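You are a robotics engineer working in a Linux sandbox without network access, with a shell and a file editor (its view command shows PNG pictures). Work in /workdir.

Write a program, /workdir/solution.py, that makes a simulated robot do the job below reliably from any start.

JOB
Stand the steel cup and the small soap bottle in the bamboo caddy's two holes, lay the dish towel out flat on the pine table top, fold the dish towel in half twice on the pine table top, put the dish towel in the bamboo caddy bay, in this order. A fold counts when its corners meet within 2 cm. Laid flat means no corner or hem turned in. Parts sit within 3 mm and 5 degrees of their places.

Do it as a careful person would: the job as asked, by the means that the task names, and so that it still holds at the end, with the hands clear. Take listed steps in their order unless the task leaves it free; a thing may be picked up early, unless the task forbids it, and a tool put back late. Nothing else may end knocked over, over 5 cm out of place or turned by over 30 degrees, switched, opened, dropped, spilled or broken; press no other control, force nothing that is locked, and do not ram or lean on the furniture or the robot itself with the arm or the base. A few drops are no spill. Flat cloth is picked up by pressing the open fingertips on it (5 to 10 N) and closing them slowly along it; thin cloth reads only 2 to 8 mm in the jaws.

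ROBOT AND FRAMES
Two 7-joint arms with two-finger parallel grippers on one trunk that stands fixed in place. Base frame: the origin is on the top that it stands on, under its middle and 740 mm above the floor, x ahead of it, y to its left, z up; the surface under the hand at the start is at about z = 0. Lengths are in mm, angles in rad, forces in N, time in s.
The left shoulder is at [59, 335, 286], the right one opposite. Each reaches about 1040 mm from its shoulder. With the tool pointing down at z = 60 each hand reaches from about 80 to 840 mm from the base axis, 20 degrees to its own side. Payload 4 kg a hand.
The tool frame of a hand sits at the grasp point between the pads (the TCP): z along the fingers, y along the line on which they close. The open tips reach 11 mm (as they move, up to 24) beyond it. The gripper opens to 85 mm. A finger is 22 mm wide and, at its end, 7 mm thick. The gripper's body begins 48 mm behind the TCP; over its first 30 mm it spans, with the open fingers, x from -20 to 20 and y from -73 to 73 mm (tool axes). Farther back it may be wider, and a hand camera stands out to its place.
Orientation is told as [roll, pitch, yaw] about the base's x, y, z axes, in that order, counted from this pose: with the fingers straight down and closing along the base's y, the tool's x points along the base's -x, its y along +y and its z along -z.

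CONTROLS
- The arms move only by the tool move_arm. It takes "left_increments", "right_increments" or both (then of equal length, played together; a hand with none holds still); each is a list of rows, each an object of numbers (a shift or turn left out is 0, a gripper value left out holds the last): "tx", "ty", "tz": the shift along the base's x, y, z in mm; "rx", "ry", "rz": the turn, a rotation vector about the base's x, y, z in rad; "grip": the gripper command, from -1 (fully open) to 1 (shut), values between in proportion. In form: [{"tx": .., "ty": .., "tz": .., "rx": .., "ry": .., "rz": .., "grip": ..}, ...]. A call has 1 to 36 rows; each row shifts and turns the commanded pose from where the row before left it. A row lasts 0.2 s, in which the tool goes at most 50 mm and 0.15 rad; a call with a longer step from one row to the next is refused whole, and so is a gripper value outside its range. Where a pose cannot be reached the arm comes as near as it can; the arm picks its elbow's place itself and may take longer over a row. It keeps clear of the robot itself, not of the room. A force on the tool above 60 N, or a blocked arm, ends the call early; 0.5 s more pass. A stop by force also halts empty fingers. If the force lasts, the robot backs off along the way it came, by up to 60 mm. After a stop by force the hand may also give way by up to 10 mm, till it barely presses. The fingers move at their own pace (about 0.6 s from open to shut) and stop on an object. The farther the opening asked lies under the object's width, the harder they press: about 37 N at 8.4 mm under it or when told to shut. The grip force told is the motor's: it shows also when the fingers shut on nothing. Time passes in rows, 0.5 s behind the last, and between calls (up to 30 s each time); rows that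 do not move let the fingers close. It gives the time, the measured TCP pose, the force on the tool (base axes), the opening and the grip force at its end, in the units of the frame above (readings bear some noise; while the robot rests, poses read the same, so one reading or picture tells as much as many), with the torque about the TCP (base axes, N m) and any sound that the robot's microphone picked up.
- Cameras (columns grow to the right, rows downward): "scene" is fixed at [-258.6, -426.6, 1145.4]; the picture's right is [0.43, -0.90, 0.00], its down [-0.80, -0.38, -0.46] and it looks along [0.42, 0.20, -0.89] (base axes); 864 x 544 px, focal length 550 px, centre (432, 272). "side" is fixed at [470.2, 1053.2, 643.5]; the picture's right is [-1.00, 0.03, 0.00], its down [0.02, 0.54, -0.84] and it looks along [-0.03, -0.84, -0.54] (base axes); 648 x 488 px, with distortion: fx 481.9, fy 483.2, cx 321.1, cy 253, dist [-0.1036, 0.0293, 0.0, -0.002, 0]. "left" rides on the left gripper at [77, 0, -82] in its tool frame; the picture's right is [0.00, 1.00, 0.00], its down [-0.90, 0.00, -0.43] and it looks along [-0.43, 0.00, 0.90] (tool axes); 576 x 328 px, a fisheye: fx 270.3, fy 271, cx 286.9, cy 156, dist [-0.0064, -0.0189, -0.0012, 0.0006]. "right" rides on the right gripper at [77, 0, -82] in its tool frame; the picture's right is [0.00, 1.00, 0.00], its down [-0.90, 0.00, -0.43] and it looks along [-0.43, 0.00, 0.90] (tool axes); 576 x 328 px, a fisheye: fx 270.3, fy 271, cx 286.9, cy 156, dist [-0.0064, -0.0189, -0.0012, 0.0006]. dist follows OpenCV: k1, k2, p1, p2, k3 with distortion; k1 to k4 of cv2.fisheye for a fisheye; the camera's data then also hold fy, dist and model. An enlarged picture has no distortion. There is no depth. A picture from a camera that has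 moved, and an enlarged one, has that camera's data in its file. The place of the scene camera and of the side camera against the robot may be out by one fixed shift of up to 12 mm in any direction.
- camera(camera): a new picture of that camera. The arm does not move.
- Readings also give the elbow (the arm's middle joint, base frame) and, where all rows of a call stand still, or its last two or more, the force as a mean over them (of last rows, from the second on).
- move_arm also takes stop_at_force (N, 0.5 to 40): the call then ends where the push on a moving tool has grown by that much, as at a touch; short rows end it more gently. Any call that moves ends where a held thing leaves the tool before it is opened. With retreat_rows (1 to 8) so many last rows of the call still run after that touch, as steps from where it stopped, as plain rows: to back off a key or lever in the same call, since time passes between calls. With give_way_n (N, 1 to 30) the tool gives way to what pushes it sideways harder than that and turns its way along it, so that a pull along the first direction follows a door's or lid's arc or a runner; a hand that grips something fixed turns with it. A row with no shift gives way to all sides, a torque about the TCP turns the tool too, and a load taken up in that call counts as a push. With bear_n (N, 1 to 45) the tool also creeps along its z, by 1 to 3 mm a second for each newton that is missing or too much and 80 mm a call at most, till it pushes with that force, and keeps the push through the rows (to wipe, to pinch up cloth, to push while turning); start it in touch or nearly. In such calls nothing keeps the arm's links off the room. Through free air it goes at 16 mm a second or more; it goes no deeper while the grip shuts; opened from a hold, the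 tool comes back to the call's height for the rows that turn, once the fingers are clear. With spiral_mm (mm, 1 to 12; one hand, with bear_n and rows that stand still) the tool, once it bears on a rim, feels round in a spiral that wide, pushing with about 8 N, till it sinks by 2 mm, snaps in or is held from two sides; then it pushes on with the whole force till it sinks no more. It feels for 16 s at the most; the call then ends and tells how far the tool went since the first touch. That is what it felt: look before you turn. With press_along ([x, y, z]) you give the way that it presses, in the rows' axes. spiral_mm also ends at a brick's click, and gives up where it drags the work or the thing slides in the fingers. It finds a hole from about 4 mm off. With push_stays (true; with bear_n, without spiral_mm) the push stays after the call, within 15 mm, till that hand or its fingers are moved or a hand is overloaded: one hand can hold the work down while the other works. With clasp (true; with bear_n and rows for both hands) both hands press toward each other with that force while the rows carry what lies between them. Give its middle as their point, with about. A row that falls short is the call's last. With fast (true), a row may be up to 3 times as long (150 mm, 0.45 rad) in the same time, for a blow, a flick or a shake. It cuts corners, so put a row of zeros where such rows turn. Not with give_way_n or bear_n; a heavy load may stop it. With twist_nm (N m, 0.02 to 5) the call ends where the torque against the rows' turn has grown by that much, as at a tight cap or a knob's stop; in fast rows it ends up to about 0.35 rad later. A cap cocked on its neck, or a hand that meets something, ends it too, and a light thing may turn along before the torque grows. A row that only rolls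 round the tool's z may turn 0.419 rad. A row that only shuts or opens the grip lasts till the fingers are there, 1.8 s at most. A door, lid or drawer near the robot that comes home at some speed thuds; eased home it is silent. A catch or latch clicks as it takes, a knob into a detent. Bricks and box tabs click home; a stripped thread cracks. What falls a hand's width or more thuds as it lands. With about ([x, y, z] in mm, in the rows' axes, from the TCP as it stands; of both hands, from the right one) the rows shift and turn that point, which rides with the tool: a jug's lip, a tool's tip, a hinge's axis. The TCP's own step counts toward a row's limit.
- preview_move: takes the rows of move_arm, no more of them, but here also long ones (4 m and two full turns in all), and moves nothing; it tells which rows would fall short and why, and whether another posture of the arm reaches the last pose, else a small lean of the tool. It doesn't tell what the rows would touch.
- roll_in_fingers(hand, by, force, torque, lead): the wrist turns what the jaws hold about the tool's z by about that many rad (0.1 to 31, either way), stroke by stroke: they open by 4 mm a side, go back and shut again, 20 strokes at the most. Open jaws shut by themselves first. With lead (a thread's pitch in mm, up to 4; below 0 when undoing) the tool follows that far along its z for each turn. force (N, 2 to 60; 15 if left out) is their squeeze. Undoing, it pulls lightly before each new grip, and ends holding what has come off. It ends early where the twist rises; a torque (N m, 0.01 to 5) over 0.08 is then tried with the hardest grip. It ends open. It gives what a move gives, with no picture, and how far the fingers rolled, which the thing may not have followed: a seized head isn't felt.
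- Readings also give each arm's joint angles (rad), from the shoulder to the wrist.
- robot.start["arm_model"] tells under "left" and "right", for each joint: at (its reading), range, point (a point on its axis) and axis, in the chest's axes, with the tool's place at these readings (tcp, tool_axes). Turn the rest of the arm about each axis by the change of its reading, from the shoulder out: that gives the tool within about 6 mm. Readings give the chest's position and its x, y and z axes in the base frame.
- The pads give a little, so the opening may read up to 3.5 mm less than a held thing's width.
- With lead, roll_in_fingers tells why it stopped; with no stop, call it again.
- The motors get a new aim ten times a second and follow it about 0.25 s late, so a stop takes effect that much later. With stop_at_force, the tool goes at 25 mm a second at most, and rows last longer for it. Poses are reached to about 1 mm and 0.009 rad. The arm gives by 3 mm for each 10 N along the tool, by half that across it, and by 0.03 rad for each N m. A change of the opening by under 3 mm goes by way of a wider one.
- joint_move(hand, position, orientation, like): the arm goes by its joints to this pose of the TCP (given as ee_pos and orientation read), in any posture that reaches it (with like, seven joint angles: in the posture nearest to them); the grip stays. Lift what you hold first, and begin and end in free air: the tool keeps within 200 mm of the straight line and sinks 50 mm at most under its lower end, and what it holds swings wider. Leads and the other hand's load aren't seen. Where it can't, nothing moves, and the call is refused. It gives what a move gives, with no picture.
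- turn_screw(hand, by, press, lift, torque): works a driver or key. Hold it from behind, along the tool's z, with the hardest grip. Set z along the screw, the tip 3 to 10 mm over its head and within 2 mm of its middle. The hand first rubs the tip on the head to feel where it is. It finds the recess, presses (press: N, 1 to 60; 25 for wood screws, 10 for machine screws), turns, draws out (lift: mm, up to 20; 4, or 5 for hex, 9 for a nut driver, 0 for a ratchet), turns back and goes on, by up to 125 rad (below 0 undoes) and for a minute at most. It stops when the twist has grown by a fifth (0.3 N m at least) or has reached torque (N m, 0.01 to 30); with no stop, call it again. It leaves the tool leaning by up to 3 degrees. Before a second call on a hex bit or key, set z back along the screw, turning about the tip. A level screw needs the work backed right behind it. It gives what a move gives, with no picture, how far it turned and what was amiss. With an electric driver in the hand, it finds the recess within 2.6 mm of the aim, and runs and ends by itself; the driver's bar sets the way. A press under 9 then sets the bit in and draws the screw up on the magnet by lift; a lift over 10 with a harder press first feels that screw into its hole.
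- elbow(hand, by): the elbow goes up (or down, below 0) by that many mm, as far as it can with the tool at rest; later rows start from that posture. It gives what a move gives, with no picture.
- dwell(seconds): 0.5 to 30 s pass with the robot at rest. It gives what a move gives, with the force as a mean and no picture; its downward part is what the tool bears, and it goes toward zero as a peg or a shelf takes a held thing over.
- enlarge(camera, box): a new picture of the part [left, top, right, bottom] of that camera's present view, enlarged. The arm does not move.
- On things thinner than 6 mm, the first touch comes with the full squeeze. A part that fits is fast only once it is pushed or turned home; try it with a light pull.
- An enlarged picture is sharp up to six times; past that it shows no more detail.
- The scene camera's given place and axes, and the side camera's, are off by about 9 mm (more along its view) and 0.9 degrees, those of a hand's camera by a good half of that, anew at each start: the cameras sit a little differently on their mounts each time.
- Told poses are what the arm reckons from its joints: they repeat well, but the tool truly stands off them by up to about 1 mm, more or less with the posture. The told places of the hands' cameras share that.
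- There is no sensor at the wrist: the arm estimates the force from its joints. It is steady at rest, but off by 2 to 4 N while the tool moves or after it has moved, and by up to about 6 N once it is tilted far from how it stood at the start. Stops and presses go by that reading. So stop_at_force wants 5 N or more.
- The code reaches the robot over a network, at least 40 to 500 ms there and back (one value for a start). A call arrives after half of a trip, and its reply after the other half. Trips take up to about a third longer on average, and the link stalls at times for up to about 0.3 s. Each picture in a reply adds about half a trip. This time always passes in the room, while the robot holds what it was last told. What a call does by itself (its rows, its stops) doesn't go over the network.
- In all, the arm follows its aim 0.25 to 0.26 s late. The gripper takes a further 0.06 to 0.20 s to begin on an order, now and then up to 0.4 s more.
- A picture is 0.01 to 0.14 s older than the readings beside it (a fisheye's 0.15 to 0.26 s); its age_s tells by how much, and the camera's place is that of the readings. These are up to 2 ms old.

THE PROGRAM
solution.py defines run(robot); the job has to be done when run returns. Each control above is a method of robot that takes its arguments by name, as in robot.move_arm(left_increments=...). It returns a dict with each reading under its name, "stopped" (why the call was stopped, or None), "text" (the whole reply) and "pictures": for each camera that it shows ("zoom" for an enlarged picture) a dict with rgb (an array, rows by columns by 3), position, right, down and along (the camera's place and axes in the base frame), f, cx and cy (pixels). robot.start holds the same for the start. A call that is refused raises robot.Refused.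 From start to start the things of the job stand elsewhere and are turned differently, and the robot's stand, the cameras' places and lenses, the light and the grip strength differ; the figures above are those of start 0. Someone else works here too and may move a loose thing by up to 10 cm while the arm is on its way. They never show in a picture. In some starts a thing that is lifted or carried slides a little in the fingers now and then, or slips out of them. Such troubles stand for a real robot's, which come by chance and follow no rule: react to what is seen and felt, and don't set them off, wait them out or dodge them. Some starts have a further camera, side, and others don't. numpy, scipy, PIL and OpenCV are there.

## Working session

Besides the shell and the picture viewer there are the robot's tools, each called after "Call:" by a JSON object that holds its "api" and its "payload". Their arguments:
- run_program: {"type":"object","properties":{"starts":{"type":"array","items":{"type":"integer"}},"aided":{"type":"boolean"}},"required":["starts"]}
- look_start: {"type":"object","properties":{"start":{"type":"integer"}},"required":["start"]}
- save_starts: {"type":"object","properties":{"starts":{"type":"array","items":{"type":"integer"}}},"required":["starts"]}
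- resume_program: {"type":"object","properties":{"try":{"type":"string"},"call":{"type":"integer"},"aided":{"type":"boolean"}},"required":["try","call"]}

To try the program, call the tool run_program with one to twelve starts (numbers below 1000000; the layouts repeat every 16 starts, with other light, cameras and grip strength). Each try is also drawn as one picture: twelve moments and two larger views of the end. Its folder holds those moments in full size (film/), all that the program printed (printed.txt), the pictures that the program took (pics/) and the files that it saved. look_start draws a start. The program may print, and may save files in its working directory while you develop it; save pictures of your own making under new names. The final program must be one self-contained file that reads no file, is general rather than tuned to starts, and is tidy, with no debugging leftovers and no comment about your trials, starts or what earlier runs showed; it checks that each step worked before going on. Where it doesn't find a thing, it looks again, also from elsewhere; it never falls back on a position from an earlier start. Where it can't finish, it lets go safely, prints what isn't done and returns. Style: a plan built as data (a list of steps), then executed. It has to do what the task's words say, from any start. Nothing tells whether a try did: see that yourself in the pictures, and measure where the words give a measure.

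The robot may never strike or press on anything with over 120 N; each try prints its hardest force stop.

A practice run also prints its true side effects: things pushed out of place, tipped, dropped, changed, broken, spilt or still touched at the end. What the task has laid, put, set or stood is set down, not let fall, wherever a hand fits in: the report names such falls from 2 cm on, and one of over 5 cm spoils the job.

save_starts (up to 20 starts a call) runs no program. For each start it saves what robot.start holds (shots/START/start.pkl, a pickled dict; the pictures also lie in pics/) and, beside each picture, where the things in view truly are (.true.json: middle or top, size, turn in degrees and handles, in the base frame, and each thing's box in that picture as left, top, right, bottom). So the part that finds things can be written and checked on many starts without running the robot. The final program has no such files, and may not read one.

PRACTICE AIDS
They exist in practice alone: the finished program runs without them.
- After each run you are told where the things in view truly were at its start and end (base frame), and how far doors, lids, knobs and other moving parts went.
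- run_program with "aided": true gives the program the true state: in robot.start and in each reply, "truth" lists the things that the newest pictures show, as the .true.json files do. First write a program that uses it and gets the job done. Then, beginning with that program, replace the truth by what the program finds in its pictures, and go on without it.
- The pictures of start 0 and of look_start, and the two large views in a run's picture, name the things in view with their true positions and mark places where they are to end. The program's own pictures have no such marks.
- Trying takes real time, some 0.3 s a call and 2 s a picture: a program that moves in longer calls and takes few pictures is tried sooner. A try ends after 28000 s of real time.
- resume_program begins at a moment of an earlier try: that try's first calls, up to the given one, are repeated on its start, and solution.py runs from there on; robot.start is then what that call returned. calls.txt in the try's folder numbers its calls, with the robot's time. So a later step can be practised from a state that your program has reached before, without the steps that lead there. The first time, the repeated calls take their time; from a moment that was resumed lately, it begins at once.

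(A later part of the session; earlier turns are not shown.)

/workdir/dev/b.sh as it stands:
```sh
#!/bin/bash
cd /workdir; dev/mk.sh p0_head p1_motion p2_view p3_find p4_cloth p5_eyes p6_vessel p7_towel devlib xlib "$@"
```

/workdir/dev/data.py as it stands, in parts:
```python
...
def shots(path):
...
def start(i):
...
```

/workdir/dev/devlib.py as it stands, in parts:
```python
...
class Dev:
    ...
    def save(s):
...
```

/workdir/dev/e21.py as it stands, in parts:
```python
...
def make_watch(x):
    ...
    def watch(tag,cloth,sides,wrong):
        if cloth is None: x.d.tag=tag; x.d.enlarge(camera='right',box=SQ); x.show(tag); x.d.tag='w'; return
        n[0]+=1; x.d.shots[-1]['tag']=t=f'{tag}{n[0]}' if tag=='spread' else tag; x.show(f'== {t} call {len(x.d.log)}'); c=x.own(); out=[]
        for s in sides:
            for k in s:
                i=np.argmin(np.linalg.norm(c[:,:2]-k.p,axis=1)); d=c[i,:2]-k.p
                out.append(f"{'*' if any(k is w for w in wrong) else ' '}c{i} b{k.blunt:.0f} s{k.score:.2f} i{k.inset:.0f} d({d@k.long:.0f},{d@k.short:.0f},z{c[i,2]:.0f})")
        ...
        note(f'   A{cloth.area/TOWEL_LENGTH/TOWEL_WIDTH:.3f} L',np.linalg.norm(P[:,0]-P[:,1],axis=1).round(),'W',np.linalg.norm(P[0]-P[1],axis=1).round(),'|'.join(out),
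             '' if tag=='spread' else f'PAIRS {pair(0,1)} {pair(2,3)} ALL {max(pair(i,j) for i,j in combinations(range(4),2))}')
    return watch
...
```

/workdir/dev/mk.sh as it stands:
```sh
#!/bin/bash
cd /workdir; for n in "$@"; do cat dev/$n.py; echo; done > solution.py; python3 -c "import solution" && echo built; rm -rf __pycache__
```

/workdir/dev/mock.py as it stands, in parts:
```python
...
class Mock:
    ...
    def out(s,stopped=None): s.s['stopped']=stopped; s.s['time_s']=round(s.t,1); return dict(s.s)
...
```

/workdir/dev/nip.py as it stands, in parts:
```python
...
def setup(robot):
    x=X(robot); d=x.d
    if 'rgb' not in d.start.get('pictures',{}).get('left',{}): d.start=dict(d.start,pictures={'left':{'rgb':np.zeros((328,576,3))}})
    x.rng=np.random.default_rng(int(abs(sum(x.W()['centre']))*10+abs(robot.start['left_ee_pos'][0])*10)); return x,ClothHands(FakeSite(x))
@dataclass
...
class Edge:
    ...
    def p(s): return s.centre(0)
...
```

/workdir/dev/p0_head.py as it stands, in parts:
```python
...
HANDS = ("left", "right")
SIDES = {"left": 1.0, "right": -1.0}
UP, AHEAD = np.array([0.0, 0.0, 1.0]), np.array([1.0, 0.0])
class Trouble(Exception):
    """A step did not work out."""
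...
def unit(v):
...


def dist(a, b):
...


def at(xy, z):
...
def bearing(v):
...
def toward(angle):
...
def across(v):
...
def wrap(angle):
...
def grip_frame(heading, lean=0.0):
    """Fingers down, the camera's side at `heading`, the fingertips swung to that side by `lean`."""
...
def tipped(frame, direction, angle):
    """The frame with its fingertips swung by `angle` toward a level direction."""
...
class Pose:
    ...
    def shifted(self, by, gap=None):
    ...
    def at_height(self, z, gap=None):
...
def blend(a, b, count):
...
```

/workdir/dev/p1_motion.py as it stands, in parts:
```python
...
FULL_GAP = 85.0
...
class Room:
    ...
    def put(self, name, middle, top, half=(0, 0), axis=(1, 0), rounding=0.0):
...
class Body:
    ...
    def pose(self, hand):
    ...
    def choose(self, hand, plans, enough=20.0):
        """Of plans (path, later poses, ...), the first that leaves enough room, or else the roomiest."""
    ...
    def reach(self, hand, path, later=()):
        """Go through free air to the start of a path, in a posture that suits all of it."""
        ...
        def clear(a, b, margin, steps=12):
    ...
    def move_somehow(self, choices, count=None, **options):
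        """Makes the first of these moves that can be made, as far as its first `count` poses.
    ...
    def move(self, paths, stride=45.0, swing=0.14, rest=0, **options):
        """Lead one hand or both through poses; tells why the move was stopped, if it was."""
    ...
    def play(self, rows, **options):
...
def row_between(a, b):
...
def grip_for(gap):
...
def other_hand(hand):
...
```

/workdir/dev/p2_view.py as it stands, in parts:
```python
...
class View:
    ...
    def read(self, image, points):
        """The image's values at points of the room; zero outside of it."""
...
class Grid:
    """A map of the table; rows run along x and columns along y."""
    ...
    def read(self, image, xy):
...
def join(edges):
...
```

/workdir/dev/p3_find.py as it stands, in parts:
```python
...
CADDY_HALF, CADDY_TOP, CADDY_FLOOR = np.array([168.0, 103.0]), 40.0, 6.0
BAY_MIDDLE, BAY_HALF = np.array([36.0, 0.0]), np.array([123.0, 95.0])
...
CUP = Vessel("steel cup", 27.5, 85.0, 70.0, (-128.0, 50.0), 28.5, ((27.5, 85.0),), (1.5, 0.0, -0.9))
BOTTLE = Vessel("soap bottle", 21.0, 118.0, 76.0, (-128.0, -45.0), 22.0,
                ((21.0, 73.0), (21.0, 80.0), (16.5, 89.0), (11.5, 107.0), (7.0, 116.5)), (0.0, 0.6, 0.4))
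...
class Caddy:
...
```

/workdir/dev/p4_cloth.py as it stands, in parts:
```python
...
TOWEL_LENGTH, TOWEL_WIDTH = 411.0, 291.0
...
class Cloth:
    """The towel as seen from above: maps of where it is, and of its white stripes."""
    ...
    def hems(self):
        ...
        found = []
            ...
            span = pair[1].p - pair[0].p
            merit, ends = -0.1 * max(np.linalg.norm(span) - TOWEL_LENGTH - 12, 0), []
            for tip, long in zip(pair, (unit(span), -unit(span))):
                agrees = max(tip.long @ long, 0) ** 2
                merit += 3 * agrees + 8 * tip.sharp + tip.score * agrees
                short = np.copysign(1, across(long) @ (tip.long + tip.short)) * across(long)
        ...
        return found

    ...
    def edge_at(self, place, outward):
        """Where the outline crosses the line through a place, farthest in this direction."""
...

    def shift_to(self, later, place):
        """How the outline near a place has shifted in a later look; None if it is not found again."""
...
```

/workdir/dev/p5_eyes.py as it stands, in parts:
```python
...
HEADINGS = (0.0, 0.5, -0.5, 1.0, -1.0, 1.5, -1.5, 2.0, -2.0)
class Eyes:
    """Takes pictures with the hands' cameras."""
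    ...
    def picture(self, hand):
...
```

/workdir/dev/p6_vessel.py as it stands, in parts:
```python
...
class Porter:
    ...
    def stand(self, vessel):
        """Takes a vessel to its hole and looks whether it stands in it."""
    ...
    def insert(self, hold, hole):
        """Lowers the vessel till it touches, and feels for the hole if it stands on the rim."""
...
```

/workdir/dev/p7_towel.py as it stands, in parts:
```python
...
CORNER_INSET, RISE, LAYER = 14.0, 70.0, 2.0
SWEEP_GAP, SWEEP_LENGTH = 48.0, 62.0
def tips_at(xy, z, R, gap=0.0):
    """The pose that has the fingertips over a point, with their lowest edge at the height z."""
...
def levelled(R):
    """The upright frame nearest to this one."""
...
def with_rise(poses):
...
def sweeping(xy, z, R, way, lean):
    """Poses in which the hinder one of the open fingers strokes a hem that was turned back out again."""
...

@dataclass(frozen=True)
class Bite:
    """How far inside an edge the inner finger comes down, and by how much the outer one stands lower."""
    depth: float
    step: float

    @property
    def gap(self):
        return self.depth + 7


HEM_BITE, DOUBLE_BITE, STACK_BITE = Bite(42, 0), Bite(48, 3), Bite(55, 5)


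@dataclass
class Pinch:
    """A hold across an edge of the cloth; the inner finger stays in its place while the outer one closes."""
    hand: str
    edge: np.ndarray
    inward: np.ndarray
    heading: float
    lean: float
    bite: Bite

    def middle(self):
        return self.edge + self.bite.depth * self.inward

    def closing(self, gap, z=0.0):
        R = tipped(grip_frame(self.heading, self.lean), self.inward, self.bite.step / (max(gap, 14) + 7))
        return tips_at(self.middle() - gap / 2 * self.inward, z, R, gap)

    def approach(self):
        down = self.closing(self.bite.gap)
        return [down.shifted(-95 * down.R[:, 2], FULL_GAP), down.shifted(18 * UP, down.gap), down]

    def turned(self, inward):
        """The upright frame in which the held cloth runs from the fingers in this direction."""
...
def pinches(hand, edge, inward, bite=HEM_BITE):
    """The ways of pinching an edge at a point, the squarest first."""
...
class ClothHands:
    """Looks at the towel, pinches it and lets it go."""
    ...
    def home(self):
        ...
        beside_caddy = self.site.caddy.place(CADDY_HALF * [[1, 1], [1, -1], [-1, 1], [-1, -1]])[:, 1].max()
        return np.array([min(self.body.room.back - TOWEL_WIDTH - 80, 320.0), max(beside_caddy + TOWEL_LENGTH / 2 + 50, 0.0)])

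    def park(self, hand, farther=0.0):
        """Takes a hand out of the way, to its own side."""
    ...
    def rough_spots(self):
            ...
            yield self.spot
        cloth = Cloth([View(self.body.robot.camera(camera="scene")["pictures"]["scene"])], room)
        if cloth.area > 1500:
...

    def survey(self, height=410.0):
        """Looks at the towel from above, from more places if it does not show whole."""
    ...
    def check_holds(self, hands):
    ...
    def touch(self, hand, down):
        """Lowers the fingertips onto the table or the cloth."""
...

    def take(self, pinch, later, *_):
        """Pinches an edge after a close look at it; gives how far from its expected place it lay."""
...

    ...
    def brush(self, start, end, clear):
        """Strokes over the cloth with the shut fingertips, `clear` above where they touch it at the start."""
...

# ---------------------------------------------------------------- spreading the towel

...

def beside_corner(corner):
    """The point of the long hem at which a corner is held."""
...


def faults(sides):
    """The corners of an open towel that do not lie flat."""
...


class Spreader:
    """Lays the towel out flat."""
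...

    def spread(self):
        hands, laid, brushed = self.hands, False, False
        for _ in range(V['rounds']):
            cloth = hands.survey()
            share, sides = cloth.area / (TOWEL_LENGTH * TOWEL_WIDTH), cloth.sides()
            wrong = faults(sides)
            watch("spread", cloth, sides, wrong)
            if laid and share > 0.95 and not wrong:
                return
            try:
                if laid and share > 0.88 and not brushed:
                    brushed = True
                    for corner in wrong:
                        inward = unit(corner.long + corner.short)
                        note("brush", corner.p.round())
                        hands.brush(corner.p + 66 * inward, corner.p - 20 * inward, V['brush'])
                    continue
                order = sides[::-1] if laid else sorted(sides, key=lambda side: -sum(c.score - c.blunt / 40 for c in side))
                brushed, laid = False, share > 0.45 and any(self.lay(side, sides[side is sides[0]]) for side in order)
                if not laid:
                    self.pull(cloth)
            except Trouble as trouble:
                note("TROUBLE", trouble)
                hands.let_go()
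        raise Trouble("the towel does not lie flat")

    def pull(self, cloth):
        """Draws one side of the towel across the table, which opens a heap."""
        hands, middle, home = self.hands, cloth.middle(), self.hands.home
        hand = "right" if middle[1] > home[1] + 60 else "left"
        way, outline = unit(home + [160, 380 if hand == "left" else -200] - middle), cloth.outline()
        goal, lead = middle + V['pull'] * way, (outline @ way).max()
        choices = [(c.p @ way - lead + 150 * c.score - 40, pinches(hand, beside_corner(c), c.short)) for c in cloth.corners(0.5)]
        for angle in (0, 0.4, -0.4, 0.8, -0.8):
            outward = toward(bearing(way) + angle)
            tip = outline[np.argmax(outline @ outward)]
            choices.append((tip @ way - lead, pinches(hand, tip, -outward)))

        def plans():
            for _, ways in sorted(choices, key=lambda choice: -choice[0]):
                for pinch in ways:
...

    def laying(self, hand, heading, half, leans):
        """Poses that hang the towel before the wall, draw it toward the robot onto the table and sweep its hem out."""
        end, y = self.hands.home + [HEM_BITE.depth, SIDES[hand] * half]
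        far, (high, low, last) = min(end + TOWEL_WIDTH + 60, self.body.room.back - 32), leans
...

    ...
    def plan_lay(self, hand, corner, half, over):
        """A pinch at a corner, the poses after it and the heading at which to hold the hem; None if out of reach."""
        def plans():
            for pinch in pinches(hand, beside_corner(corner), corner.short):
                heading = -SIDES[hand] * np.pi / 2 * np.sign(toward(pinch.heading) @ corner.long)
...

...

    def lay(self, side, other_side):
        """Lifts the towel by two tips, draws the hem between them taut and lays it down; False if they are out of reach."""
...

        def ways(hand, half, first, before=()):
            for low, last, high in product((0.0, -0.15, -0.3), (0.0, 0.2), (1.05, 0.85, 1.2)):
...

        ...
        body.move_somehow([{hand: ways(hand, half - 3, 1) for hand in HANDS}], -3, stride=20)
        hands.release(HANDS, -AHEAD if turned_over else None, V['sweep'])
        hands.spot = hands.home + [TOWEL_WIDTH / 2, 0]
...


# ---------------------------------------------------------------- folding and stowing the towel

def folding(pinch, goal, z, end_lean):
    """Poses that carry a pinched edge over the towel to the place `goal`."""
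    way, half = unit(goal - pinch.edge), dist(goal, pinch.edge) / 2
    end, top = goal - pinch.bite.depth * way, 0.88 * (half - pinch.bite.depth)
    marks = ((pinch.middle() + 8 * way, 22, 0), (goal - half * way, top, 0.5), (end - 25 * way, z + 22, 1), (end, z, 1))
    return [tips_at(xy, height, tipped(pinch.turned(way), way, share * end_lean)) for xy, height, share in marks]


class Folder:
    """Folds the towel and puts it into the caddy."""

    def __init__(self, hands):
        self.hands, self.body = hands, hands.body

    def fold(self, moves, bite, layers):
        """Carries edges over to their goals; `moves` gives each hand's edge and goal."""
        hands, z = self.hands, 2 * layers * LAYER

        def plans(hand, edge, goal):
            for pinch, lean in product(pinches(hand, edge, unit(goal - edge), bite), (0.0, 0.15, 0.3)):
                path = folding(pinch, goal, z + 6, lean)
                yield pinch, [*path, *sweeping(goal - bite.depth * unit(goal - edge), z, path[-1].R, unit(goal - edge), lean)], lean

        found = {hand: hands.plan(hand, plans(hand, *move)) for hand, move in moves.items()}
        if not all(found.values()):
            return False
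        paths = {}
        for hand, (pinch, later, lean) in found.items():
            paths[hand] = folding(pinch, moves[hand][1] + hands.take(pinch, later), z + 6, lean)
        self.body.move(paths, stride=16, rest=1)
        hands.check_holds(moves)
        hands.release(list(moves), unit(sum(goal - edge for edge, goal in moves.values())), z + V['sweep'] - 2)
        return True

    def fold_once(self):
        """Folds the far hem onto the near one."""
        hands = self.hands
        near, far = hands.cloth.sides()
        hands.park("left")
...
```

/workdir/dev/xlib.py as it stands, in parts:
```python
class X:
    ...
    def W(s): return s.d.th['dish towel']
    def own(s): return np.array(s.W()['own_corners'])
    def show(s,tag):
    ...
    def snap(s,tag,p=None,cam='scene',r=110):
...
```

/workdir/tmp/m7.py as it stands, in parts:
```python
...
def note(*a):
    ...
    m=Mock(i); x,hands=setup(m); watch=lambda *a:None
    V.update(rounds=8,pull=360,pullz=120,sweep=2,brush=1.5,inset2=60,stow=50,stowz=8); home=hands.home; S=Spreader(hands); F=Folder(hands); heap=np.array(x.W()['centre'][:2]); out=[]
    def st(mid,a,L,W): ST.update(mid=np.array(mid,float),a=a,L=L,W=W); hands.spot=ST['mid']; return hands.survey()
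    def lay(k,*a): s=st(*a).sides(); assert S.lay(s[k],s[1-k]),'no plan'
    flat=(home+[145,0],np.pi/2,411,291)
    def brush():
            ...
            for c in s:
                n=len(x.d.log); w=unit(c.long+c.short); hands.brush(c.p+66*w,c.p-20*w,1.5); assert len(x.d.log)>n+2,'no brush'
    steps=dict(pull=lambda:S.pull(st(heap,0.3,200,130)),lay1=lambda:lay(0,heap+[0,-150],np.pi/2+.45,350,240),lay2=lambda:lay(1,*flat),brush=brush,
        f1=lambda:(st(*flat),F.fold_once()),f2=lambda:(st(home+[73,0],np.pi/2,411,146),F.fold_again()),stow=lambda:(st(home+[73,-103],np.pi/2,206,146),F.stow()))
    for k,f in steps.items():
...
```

```bash
cd /workdir; python3 - <<'EOF'
s=open('dev/p4_cloth.py').read()
s=s.replace('''            merit, ends = -0.1 * max(np.linalg.norm(span) - TOWEL_LENGTH - 12, 0), []
''','''            excess, ends = np.linalg.norm(span) - TOWEL_LENGTH - 10, []
            merit = -max(excess / 17, -excess / 150)
''').replace("merit += 3 * agrees + 8 * tip.sharp + tip.score * agrees","merit += agrees * (1 + 3 * tip.score) + 3 * tip.sharp")
a=s.index('    def shift_to(')
s=s[:a]+'''    def shift_to(self, later, place, radius=45.0, most=14.0, stripes=False):
        """How the outline near a place, and the stripes if asked, have shifted in a later look; None if not found again."""
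        if later.area < 300:
            return None
        shifts, misses = Grid((-most, -most), (most + 1, most + 1), 1.0).xy.reshape(-1, 2), []
        for then, now in ((self.mask, later.mask), (self.white > 0.5, later.white > 0.5))[:1 + stripes]:
            points = self.grid.xy[then ^ ndimage.binary_erosion(then)]
            points = points[np.linalg.norm(points - place, axis=1) < radius]
            points = points[later.grid.read(cv2.erode(later.seen, np.ones((9, 9))), points) > 0.5]
            away = ndimage.distance_transform_edt(now == ndimage.binary_erosion(now), later.grid.step)
            misses += [later.grid.read(np.minimum(away, 8).astype(np.float32), point + shifts) for point in points]
        if len(misses) < 12:
            return np.zeros(2)
        misses = np.mean(misses, axis=0) + 0.5 * np.linalg.norm(shifts, axis=1) / most
        return shifts[np.argmin(misses)] if misses.min() < 4.5 else None

    def box(self):
        """The middle, the length and the width of the smallest rectangle round the towel, and the direction of its length."""
        middle, size, angle = cv2.minAreaRect(self.outline().astype(np.float32))
        along = toward(np.radians(angle + 90 * (size[1] > size[0])))
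        return np.array(middle), max(size), min(size), along * np.copysign(1, -along[1])
'''
open('dev/p4_cloth.py','w').write(s)

s=open('dev/p7_towel.py').read()
# ---- pinch
a=s.index('@dataclass(frozen=True)\nclass Bite'); b=s.index('    def approach(self)')
s=s[:a]+'''@dataclass(frozen=True)
class Bite:
    """How far inside an edge the inner finger comes down, and how wide the fingers stand.

    The outer finger stands lower by `step`; the hand follows it by the share `follow` of its closing.
    """
    depth: float
    gap: float
    step: float = 0.0
    follow: float = 0.0


HEM_BITE, MIDDLE_BITE = Bite(42, 48), Bite(20, 40)


@dataclass
class Pinch:
    """A hold across an edge or a line of the cloth."""
    hand: str
    edge: np.ndarray
    inward: np.ndarray
    heading: float
    lean: float
    bite: Bite

    def middle(self, gap=0.0):
        bite = self.bite
        return self.edge + (bite.depth - bite.gap / 2 + bite.follow * (bite.gap - gap) / 2) * self.inward

    def closing(self, gap, z=0.0):
        R = tipped(grip_frame(self.heading, self.lean), self.inward, self.bite.step / (max(gap, 14) + 7))
        return tips_at(self.middle(gap), z, R, gap)

'''+s[b:]
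s=s.replace("TOWEL_LENGTH / 2 + 50, 0.0)","TOWEL_LENGTH / 2 + 75, 0.0)")
a=s.index('    def take(self, pinch'); b=s.index('# ---------------------------------------------------------------- spreading')
s=s[:a]+'''    def set_on(self, pinch, later, *_, stripes=False):
        """Sets the open fingers on the place of a pinch after a close look at it; gives how far off it lay."""
        body, hand = self.body, pinch.hand
        body.reach(hand, pinch.approach(), with_rise(later))
        shift = self.cloth.shift_to(Cloth([self.eyes.picture(hand)], body.room), pinch.edge, stripes=stripes)
        note("take", hand, pinch.edge.round(), round(pinch.heading, 1), pinch.lean, shift)
        if shift is None:
            raise Trouble("the towel has moved")
        pinch.edge = pinch.edge + shift
        self.touch(hand, pinch.approach()[-1])
        return shift

    def close(self, *held):
        """Closes the fingers slowly while they bear on the cloth, and lifts them a little."""
        rows = {}
        for pinch in held:
            poses = [pinch.closing(gap) for gap in np.linspace(pinch.bite.gap, 0, 10)]
            rows[pinch.hand] = [{"tx": 0.0}] + [{**row_between(a, b), "tz": 0.0} for a, b in zip(poses, poses[1:])]
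        self.body.play(rows, bear_n=V.get('press', 7), press_along=[0, 0, -1])
        self.body.play({hand: [{"tz": 6.0}, {"tz": 6.0}, {"tx": 0.0}] for hand in rows})
        note("gap", [self.body.gap(hand) for hand in rows])
        self.check_holds(rows)

    def release(self, hands, curled=(), way=None, z=LAYER):
        """Opens the fingers and rises; the hands in `curled` first stroke the held edge out along `way`, at the height z."""
        body, places = self.body, {hand: self.tips(hand)[:2] for hand in hands}
        body.play({hand: [{"grip": grip_for(gap)} for gap in np.linspace(0, SWEEP_GAP, 5)[1:]] for hand in hands})
        if curled:
            body.move_somehow([{hand: [with_rise(sweeping(places[hand], z, body.pose(hand).R, way, lean))
                                       for lean in (0.45, 0.3, 0.15, 0.0)] for hand in curled}], 2, stride=8)
        self.rise(hands)

    def rise(self, hands):
        body = self.body
        body.move({hand: [body.pose(hand).shifted(35 * UP), body.pose(hand).shifted(RISE * UP, FULL_GAP)]
                   for hand in hands}, stride=25)

    def let_go(self):
        """Sets down whatever the hands still hold, and lifts them clear."""
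        body = self.body
        holding = [hand for hand in HANDS if self.holds(hand)]
        if any(self.tips(hand)[2] > 30 for hand in holding):
            def lowered(hand, ahead):
                xy, R = self.tips(hand)[:2], body.pose(hand).R
                if ahead:
                    xy = self.home + [ahead, xy[1] - self.home[1] if len(holding) > 1 else SIDES[hand] * 150]
                return [[tips_at(xy, 8, frame)] for frame in (levelled(R), R)]

            body.move_somehow(({hand: lowered(hand, ahead) for hand in holding} for ahead in (80, 170, 0)), stride=25)
        for hand in sorted(HANDS, key=lambda hand: -body.pose(hand).p[2]):
            here = body.pose(hand)
            if body.gap(hand) < FULL_GAP - 5 or here.p[2] < 80:
                top = here.at_height(max(here.p[2], 110))
                body.move_somehow([{hand: [[Pose(here.p, here.R, gap)] * 3 + [top, Pose(top.p, top.R, FULL_GAP)]
                                           for gap in (max(body.gap(hand), 45), 15)]}])

    def anchor(self, hand, places, away):
        """Holds the towel down with the shut fingertips at one of these places, the arm leaning off."""
        body = self.body
        downs = (tips_at(place, 0, tipped(grip_frame(heading), -away, lean))
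                 for place, lean, heading in product(places, (0.3, 0.15, 0.0), HEADINGS))
        plan = body.choose(hand, (([down.shifted(90 * UP, 0.0), down], ()) for down in downs), 12)
        if plan is None:
            raise Trouble(f"the {hand} hand cannot hold the towel down")
        body.reach(hand, *plan)
        self.touch(hand, plan[0][1])
        body.play({hand: [{"tz": -1.0}]})

    def stroke(self, start, end):
        """Strokes over the cloth with one finger, its pad ahead and leaning back, while the other hand holds the towel."""
        body, way = self.body, unit(end - start)
        hand = "left" if start[1] > self.cloth.middle()[1] else "right"
        kind, anchored = V['opener'][self.body.random.integers(len(V['opener']))]
        gap = SWEEP_GAP if kind == 'wedge' else 0.0

        def plans():
            for lean, side in product((0.6, 0.45, 0.3, 0.1) if gap else (0.0, 0.2), (0.0, 0.3, -0.3)):
                for heading in sorted(wrap(bearing(way) + np.array([-0.5, 0.5]) * np.pi), key=abs):
                    down = tips_at(start + gap / 2 * np.cos(lean) * way, 0, tipped(grip_frame(heading, side), way, lean), gap)
                    yield [down.shifted(90 * UP, gap), down, down.shifted(at(end - start, 0))], (), lean

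        self.park(other_hand(hand))
        if anchored:
            self.park(hand)
            self.anchor(other_hand(hand), [start - far * way for far in (330, 280)], -way)
        plan = body.choose(hand, plans(), 8)
        if plan is None:
            raise Trouble("the corner is out of reach")
        note("stroke", hand, kind, anchored, plan[2])
        body.reach(hand, *plan[:2])
        self.touch(hand, plan[0][1])
        here = body.pose(hand).shifted(V['brush'] * UP)
        body.move({hand: [here, here.shifted(at(end - start, 0))]}, stride=7)
        self.rise(HANDS if anchored else [hand])


'''+s[b:]
a=s.index('def beside_corner'); b=s.index('def faults')
s=s[:a]+'''def hem_point(cloth, corner):
    """The point of the long hem at which a corner is held: as near to it as the cloth is wide enough."""
    first = CORNER_INSET + 1.5 * np.clip(corner.blunt - 5, 0, 12)
    for inset in np.arange(first, 50, 6):
        line = corner.p + inset * corner.long + np.arange(-30, 75, 1.5)[:, None] * corner.short
        covered = np.flatnonzero(cloth.grid.read(cloth.cover, line) > 0.5)
        if len(covered) * 1.5 > HEM_BITE.depth + 5:
            return line[covered[0]]
    return corner.p + 30 * corner.long


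def turns_over(hand, corner):
    """Whether the towel is turned over when this hand lays it out by this corner."""
    return SIDES[hand] * (across(corner.long) @ corner.short) < 0


'''+s[b:]
a=s.index('    def spread(self)'); b=s.index('    def laying(')
s=s[:a]+'''    def spread(self):
        hands, laid, strokes = self.hands, False, 0
        for _ in range(V['rounds']):
            cloth = hands.survey()
            share, sides = cloth.area / (TOWEL_LENGTH * TOWEL_WIDTH), cloth.sides()
            wrong = faults(sides)
            watch("spread", cloth, sides, wrong)
            if laid and share > 0.95 and not wrong:
                return
            try:
                if laid and share > 0.8 and strokes:
                    strokes -= 1
                    for corner in wrong:
                        inward = unit(corner.long + 2 * corner.short)
                        hands.stroke(corner.p + 62 * inward + 6 * corner.long, corner.p - 30 * inward + 6 * corner.long)
                    continue
                if share > 0.8:
                    hems = sides[::-1] if laid else sides
                else:
                    hems = [ends for _, ends in sorted(cloth.hems() if share > 0.32 else [], key=self.liking)[:-4:-1]]
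                laid = False
                for ends in hems:
                    if self.lay(ends):
                        laid, strokes = True, 1 + any(turns_over(*pair) for pair in zip(HANDS, ends))
                        break
                else:
                    self.pull(cloth)
            except Trouble as trouble:
                note("TROUBLE", trouble)
                hands.let_go()
        raise Trouble("the towel does not lie flat")

    def liking(self, hem):
        """The merit of a hem for laying the towel out; some chance in it keeps a vain try from being repeated."""
        merit, ends = hem
        return merit - 0.4 * sum(turns_over(*pair) for pair in zip(HANDS, ends)) + 0.5 * self.body.random.random()

    def pull(self, cloth):
        """Draws a tip at the side of a heap across the table, which opens the heap."""
        hands, middle, home, outline = self.hands, cloth.middle(), self.hands.home, cloth.outline()
        side = "right" if middle[1] > home[1] + 60 else "left"
        way = unit(home + [160, 380 if side == "left" else -200] - middle)
        goal = middle + min(V['pull'], (middle[1] - home[1] + 200) / abs(way[1]) if side == "right" else np.inf) * way
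        length = unit(np.subtract(*max(combinations(outline[::12], 2), key=lambda ends: dist(*ends))))
        aside = unit(2 * np.copysign(1, across(length) @ way) * across(length) + way)
        tips = sorted(cloth.tips(), key=lambda tip: -tip.p @ aside - 60 * tip.score)
        holds = [(hem_point(cloth, tip), tip.short) for tip in tips if (tip.p - middle) @ aside > 15]
        holds.insert(min(len(holds), 1), (outline[np.argmax(outline @ aside)], -aside))
        holds.append((outline[np.argmax(outline @ way)], -way))

        def plans(hand, hold):
            for pinch in pinches(hand, *hold):
                frame = pinch.turned(pinch.inward - way)
                yield pinch, [pinch.closing(0, 40), tips_at((pinch.middle() + goal) / 2, V['pullz'], frame),
                              tips_at(goal - 40 * way, 40, frame), tips_at(goal, 8, frame)]

        for hold, hand in product(holds, (side, other_hand(side))):
            hands.park(other_hand(hand), 170 * (side == "right"))
            plan = hands.plan(hand, plans(hand, hold))
            if plan:
                break
        else:
            raise Trouble("no side of the towel is in reach")
        note("pull", hand, goal.round())
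        hands.set_on(*plan)
        hands.close(plan[0])
        self.body.move({hand: plan[1]}, stride=25)
        hands.release([hand])
        hands.spot = goal - 200 * way

'''+s[b:]
s=s.replace("end, y = self.hands.home + [HEM_BITE.depth, SIDES[hand] * half]","end, y = self.hands.home + [HEM_BITE.depth, SIDES[hand] * half]")
s=s.replace("for pinch in pinches(hand, beside_corner(corner), corner.short):","for pinch in pinches(hand, hem_point(self.hands.cloth, corner), corner.short):")
a=s.index('    def lay(self, side'); b=s.index('        def ways(hand, half, first')
s=s[:a]+'''    def lay(self, ends):
        """Lifts the towel by two tips, draws the hem between them taut and lays it down; False if they are out of reach."""
        hands, body, cloth = self.hands, self.body, self.hands.cloth
        if ends[0].p[1] - ends[1].p[1] < 150:
            return False
        hands.park("left")
        half = min(dist(*(hem_point(cloth, corner) for corner in ends)) / 2 - 15, 170)
        at_wall = np.array([body.room.back - 70, hands.home[1]])
        trailing = np.minimum(2 * cloth.middle() - (ends[0].p + ends[1].p) / 2, [at_wall[0], np.inf])
        for share in (0.9, 0.6, 0.3, 0.0):
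            over = at_wall + share * (trailing - at_wall)
            plans = {hand: self.plan_lay(hand, corner, half, over) for hand, corner in zip(HANDS, ends)}
            if all(plans.values()):
                break
        else:
            return False
        curled = [hand for hand, corner in zip(HANDS, ends) if turns_over(hand, corner)]
        note("lay", curled, share)
        hands.set_on(*plans["left"])
        plans["right"] = self.plan_lay("right", ends[1], half, over) or plans["right"]
        hands.set_on(*plans["right"])
        hands.close(*(plan[0] for plan in plans.values()))

'''+s[b:]
s=s.replace("hands.release(HANDS, -AHEAD if turned_over else None, V['sweep'])","hands.release(HANDS, curled, -AHEAD, V['sweep'])")
a=s.index('# ---------------------------------------------------------------- folding and stowing')
s=s[:a]+'''# ---------------------------------------------------------------- folding and stowing the towel

def folding(pinch, goal, z, end_lean):
    """Poses that carry a pinched edge over the towel to the place `goal`."""
    way, half = unit(goal - pinch.edge), dist(goal, pinch.edge) / 2
    end, top = goal - pinch.bite.depth * way, 0.88 * (half - pinch.bite.depth)
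    marks = ((pinch.middle() + 8 * way, 22, 0), (goal - half * way, top, 0.5), (end - 25 * way, z + 22, 1), (end, z, 1))
    return [tips_at(xy, height, tipped(pinch.turned(way), way, share * end_lean)) for xy, height, share in marks]


class Folder:
    """Folds the towel and puts it into the caddy."""

    def __init__(self, hands):
        self.hands, self.body = hands, hands.body

    def fold_once(self):
        """Lifts the towel by its middle line, so that it hangs doubled, and lays it down with its hems toward the robot."""
        hands, body = self.hands, self.body
        near, far = hands.cloth.sides()
        ends = [(a.p + b.p) / 2 for a, b in zip(near, far)]
        along, hanging = unit(ends[1] - ends[0]), TOWEL_WIDTH / 2 - MIDDLE_BITE.depth
        half = dist(*ends) / 2 - V['inset1']

        def carried(pinch, half):
            frame, (x, y) = pinch.turned(AHEAD), hands.home + [50, SIDES[pinch.hand] * half]
            marks = ((0, hanging + 30), (8, hanging), (0.6 * hanging, 0.55 * hanging), (hanging + 10, 22), (hanging + 30, 7))
            return [tips_at((x + ahead, y), z, frame) for ahead, z in marks]

        def plans(hand, end):
            for pinch in pinches(hand, end + SIDES[hand] * V['inset1'] * along, across(along), MIDDLE_BITE):
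                yield pinch, [pinch.closing(0, 30), pinch.closing(0, 0.8 * hanging), *carried(pinch, half)]

        hands.park("left")
        found = {hand: hands.plan(hand, plans(hand, end)) for hand, end in zip(HANDS, ends)}
        if not all(found.values()):
            raise Trouble("the towel's ends are out of reach")
        for plan in found.values():
            hands.set_on(*plan, stripes=True)
        held = [pinch for pinch, _ in found.values()]
        hands.close(*held)
        half = dist(*(pinch.middle() for pinch in held)) / 2
        paths = {p.hand: [p.closing(0, 30), p.closing(0, 0.8 * hanging), *carried(p, half)] for p in held}
        body.move({hand: path[:3] for hand, path in paths.items()}, stride=18, swing=0.08, rest=3)
        watch("hang1", None, None, None)
        body.move({hand: path[3:] for hand, path in paths.items()}, stride=15, rest=1)
        hands.check_holds(HANDS)
        hands.release(HANDS)
        hands.spot = hands.home + [130, 0]
        cloth = hands.survey()
        watch("fold1", cloth, cloth.sides(), [])

    def fold_again(self):
        """Folds the left end onto the right one."""
        hands, body, cloth, bite = self.hands, self.body, self.hands.cloth, Bite(*V['bite2'])
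        middle, _, width, along = cloth.box()
        edge, goal = (cloth.edge_at(middle + (V['inset2'] - width / 2) * across(along), way) for way in (-along, along))
        z = 4 * LAYER

        def plans():
            for pinch, lean in product(pinches("right", edge, along, bite), V['lean2']):
                path = folding(pinch, goal, z + 6, lean)
                yield pinch, [*path, *sweeping(goal - bite.depth * along, z, path[-1].R, along, lean)], lean

        hands.park("left")
        plan = hands.plan("right", plans())
        if plan is None:
            raise Trouble("the towel's end is out of reach")
        pinch, _, lean = plan
        before = truth_end(goal)
        goal = goal + hands.set_on(*plan)
        hands.close(pinch)
        path = folding(pinch, goal, z + 6, lean)
        body.move({"right": path[:2]}, stride=16)
        watch("top2", None, None, None)
        body.move({"right": blend(path[1], path[2], 2)[:1]}, stride=16, rest=2)
        shift = cloth.shift_to(Cloth([hands.eyes.picture("right")], body.room), goal, 90, 30)
        true = truth_end(goal) - before
        note("slid", shift, true.round(), "lean", lean, body.gap("right"))
        goal = plan_goal = cloth.edge_at(middle + (V['inset2'] - width / 2) * across(along), along) + true
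        body.move({"right": folding(pinch, goal, z + 6, lean)[2:]}, stride=14, rest=1)
        hands.check_holds(["right"])
        watch("land2", None, None, None)
        if V['rel2'] == 'sweep':
            hands.release(["right"], ["right"], along, z + 1)
        else:
            body.play({"right": [{"grip": grip_for(gap)} for gap in (12, 25, 40, 50)]})
            body.move({"right": [body.pose("right").shifted(at(30 * along, 25)), body.pose("right").shifted(at(35 * along, 70), FULL_GAP)]}, stride=20)
        hands.spot = middle + TOWEL_LENGTH / 4 * along
        cloth = hands.survey(330)
        watch("fold2", cloth, cloth.sides(), [])

    def stow(self):
        """Lifts the folded towel by its spine and lays it into the bay, open end first."""
        hands, body, site = self.hands, self.body, self.hands.site
        cloth, bite = hands.cloth, Bite(*V['bite3'])
        middle, length, _, inward = cloth.box()
        spine, hanging = cloth.edge_at(middle, -inward), TOWEL_LENGTH / 2 - bite.depth
        hands.park("left")
        way = toward(site.caddy.yaw) * np.sign(np.cos(site.caddy.yaw))
        tail = site.caddy.place(BAY_MIDDLE) - TOWEL_LENGTH / 4 * way

        def plans():
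            for pinch, lean, low in product(pinches("right", spine, inward, bite), (0.0, 0.3, -0.3), (0.0, -0.2)):
                frame = pinch.turned(-way)
                yield pinch, [pinch.closing(0, 25), tips_at(pinch.middle() + 0.5 * hanging * inward, 0.65 * hanging, pinch.turned(inward)),
                              tips_at(pinch.middle() + 0.9 * hanging * inward, hanging + 70, tipped(pinch.turned(inward), AHEAD, lean)),
                              tips_at(tail + 30 * way, hanging + 70, tipped(frame, way, lean)),
                              tips_at(tail + 4 * way, hanging + 16, tipped(frame, way, lean)),
                              tips_at(tail + 0.55 * hanging * way, 0.62 * hanging, tipped(frame, way, low)),
                              tips_at(tail + hanging * way, CADDY_FLOOR + V['stowz'], frame)]

        body.target = "caddy"
        plan = hands.plan("right", plans())
        if plan is None:
            raise Trouble("the folded towel is out of reach")
        hands.set_on(*plan)
        hands.close(plan[0])
        watch("grip3", None, None, None)
        body.move({"right": plan[1][:4]}, stride=22, rest=3)
        watch("hang3", None, None, None)
        hands.check_holds(["right"])
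        body.move({"right": plan[1][4:]}, stride=14, rest=1)
        watch("land3", None, None, None)
        hands.release(["right"])
        body.target = None
        hands.spot = site.caddy.place(BAY_MIDDLE)
        cloth = hands.survey(330)
        watch("stow", cloth, cloth.sides(), [])
'''
open('dev/p7_towel.py','w').write(s)
EOF
cat > dev/e24.py <<'EOF'
V={}
class Late(Exception): pass
class FakeSite:
    def __init__(s,x):
        s.body=x.b; s.eyes=Eyes(x.b); s.caddy=Caddy(x.C,0.)
        for v in (CUP,BOTTLE): x.b.room.put(v.name,s.caddy.place(v.hole),6+v.height,rounding=v.radius)
        for hand,chain in x.b.chains.items(): x.b.room.put(hand+' pillar',chain.points[1],chain.points[1,2]+55,rounding=50)
def make_watch(x):
    n=[0]
    def pairs():
        c=x.own(); pair=lambda i,j:round(dist(c[i],c[j])); return f'PAIRS {pair(0,1)} {pair(2,3)} ALL {max(pair(i,j) for i,j in combinations(range(4),2))}'
    def watch(tag,cloth,sides,wrong):
        if cloth is None:
            x.snap(tag,p=x.b.pose('right').p*[1,1,.5] if tag!='hang1' else (400,x.b.pose('right').p[1]+190,80),r=75 if tag!='hang1' else 120); note('   '+pairs(),x.b.gap('right')); x.d.tag='w'; return
        n[0]+=1; x.d.shots[-1]['tag']=t=f'{tag}{n[0]}' if tag=='spread' else tag; x.show(f'== {t} call {len(x.d.log)}'); c=x.own(); out=[]
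        for s in sides:
            for k in s:
                i=np.argmin(np.linalg.norm(c[:,:2]-k.p,axis=1)); d=c[i,:2]-k.p
                out.append(f"{'*' if any(k is w for w in wrong) else ' '}c{i} b{k.blunt:.0f} s{k.score:.2f} d({d@k.long:.0f},{d@k.short:.0f},z{c[i,2]:.0f})")
        P=np.array([[k.p for k in s] for s in sides]); A=cloth.area/TOWEL_LENGTH/TOWEL_WIDTH
        if tag=='spread':
            if A>.8: note(f'   A{A:.3f} L',np.linalg.norm(P[:,0]-P[:,1],axis=1).round(),'W',np.linalg.norm(P[0]-P[1],axis=1).round(),'|'.join(out))
            if x.d.t>V.get('cap',1e9): raise Late(A)
        else: note(f'   A{A:.3f} box',np.round(cloth.box()[1:3]),pairs())
    return watch
def setup(robot):
    global watch,truth_end
    x=X(robot); d=x.d
    if 'rgb' not in d.start.get('pictures',{}).get('left',{}): d.start=dict(d.start,pictures={'left':{'rgb':np.zeros((328,576,3))}})
    truth_end=lambda p:(lambda c:c[np.argsort(c[:,1])[:2]].mean(0))(x.own()[:,:2])
    watch=make_watch(x); x.rng=x.b.random=np.random.default_rng(int(abs(sum(x.W()['centre']))*10+abs(robot.start['left_ee_pos'][0])*10)); return x,ClothHands(FakeSite(x))
def variants(x):
    ch=lambda *a:a[x.rng.integers(len(a))]
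    V.update(rounds=14,cap=360,pull=400,pullz=ch(90,160),sweep=ch(2.0,3.0),brush=1.2,opener=[('shut',0),('wedge',0),('wedge',1),('wedge',1)],inset1=ch(14,22),inset2=ch(55,70),
             bite2=ch((36,48,0,0),(42,50,1.5,0),(42,50,1.5,.5)),stowz=10,bite3=ch((48,56,3,1),(60,68,3,1),(50,60,3,.4)))
    V['rel2'],V['lean2']=ch(('sweep',(0.,.2)),('lift',(-.6,-.3,0.)))
def run(robot):
    x,hands=setup(robot); variants(x); note({k:v for k,v in V.items() if k in('pullz','sweep','inset1','inset2','bite2','bite3','rel2')})
    try:
        try: Spreader(hands).spread()
        except Late as e:
            if e.args[0]<.93: raise Trouble('late')
        f=Folder(hands); f.fold_once(); f.fold_again(); f.stow()
    except Trouble as e: print('TROUBLE',e); note('END',e)
    finally: x.d.save()
EOF
dev/b.sh e24; cd tmp; python3 - <<'EOF'
s=open('m7.py').read()
s=s.replace("V.update(rounds=8,pull=360,pullz=120,sweep=2,brush=1.5,inset2=60,stow=50,stowz=8);","variants(x); V['opener']=[('wedge',1)]; truth_end=lambda p:p;")
s=s.replace("S.lay(s[k],s[1-k])","S.lay(s[k])").replace("n=len(x.d.log); w=unit(c.long+c.short); hands.brush(c.p+66*w,c.p-20*w,1.5); assert len(x.d.log)>n+2,'no brush'","w=unit(c.long+2*c.short); hands.stroke(c.p+62*w,c.p-30*w)")
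s=s.replace("home+[73,0]","home+[130,0]").replace("home+[73,-103]","home+[130,-103]")
open('m7.py','w').write(s)
EOF
(timeout 550 python3 m7.py '[0,4,7]' > o1.txt 2>&1 & timeout 550 python3 m7.py '[1,9,12]' > o2.txt 2>&1; wait); cut -c1-260 o1.txt o2.txt
```

```text
built
0 [320.   38.5] [457. 392.] pull 51/1 | lay1 52/2 | lay2 50/2 | brush FAIL the fingertips met no table | f1 49/1 | f2 43/1 | stow 38/1

  left merit -38 miss 0.1 room 27 at [588. 357. 115.] ball 7 [588. 434. 415.] slack -38 j4 at [329. 308. 325.] mast 251 other 415 q0 [-0.8  1.3 -1.5  1.4  1.1  1.4  0.9]
  left merit -39 miss 1.6 room -25 at [553. 331. 106.] ball 3 [299. 388. 627.] slack -39 j4 at [329. 308. 325.] mast 129 other 446 q0 [-0.3  0.7  0.2  1.7 -0.8  1.   2.2]

  no posture
  no posture

  right merit -662 miss 16.2 room 9 at [430. -92.  65.] ball 0 [ 202. -352.  374.] slack -40 j4 at [430. 322.  46.] mast 142 other -11 q0 [ 1.1  1.3 -1.   0.3  1.2  1.6  1.8]
  right merit -662 miss 16.2 room 20 at [430. -83.  40.] ball 0 [ 208. -298.  358.] slack -40 j4 at [430. 322.  46.] mast 142 other -11 q0 [ 1.1  1.3 -1.   0.3  1.2  1.6  1.8]
4 [317.  138.5] [361. 504.] pull 35/1 | lay1 62/3 | lay2 57/9 | brush FAIL the right hand cannot hold the towel down | f1 55/1 | f2 FAIL the towel's end is out of reach | stow 44/1

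  right merit -2 miss 0.0 room -2 at [ 536. -113.  331.] ball 3 [ 322. -401.  608.] slack 52 j6 at [440.  86. 325.] mast 192 other 20 q0 [ 0.2  1.2 -1.6  1.8  1.2  1.5  0. ]
  right merit -2 miss 0.0 room -2 at [ 536. -113.  331.] ball 3 [ 322. -401.  608.] slack 29 j4 at [ 247. -152.   24.] mast 172 other 20 q0 [ 0.2  1.2 -1.6  1.8  1.2  1.5  0. ]

  left merit -15 miss 1.4 room -8 at [454. 230. 159.] ball 3 [236. 529. 613.] slack -14 j4 at [337. 216. 270.] mast 141 other 368 q0 [ 2.5 -1.1  1.9  1.5  0.8  1.2  1.3]
  left merit -18 miss 0.1 room -18 at [555. 230. 333.] ball 3 [220. 497. 638.] slack 4 j4 at [336. 213. 270.] mast 141 other 356 q0 [-0.8  1.3 -1.6  1.8  1.2  1.2  0.2]

  left merit -17 miss 0.1 room -17 at [517. 225. 331.] ball 3 [224. 507. 631.] slack 17 j4 at [368. 208. 325.] mast 196 other 311 q0 [ 2.7 -1.2  1.6  1.6  1.2  1.5  0.4]
  left merit -19 miss 0.1 room -19 at [555. 230. 333.] ball 3 [224. 500. 634.] slack 17 j4 at [368. 208. 325.] mast 196 other 356 q0 [ 2.4 -1.3  1.5  1.8  1.2  1.2  0.2]
7 [267.   38.5] [340. 351.] pull 38/1 | lay1 FAIL the right hand has no room at [290.  42. 114.] | lay2 76/18 | brush FAIL the fingertips met no table | f1 56/2 | f2 39/3 | stow 50/8
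1 [320.   0.] [516. 309.] pull 39/1 | lay1 52/2 | lay2 60/2 | brush FAIL the fingertips met no table | f1 57/1 | f2 41/1 | stow 40/1
9 [317.   0.] [354. 263.] pull 57/1 | lay1 79/5 | lay2 78/4 | brush FAIL the fingertips met no table | letgo the arms have no room to go on | f1 59/2 | f2 61/2 | stow 48/2

  left merit -37 miss 0.2 room 35 at [685. 330. 303.] ball 0 [123. 403. 424.] slack -37 j4 at [337. 308. 325.] mast 254 other 446 q0 [-1.1  1.4 -1.5  1.6  1.   1.1  0.8]
  left merit -37 miss 0.2 room 32 at [300. 330.  24.] ball 3 [285. 495. 601.] slack -37 j4 at [337. 308. 325.] mast 254 other 446 q0 [-1.1  1.4 -1.5  1.6  1.   1.1  0.8]

  no posture
  no posture

  right merit -394 miss 10.9 room 11 at [448. -86.  65.] ball 0 [ 226. -359.  300.] slack -60 j4 at [448. 305.  46.] mast 154 other 66 q0 [ 1.   1.4 -1.4  0.6  1.8  1.7  1.5]
  right merit -394 miss 10.9 room 26 at [448. -77.  40.] ball 0 [ 227. -309.  300.] slack -120 j6 at [448. -77. 110.] mast 154 other 66 q0 [ 1.   1.4 -1.4  0.6  1.8  1.7  1.5]
12 [320.  138.5] [541. 448.] pull 31/1 | lay1 48/1 | lay2 47/9 | brush FAIL the right hand cannot hold the towel down | f1 42/1 | f2 FAIL the towel's end is out of reach | stow 38/1
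```

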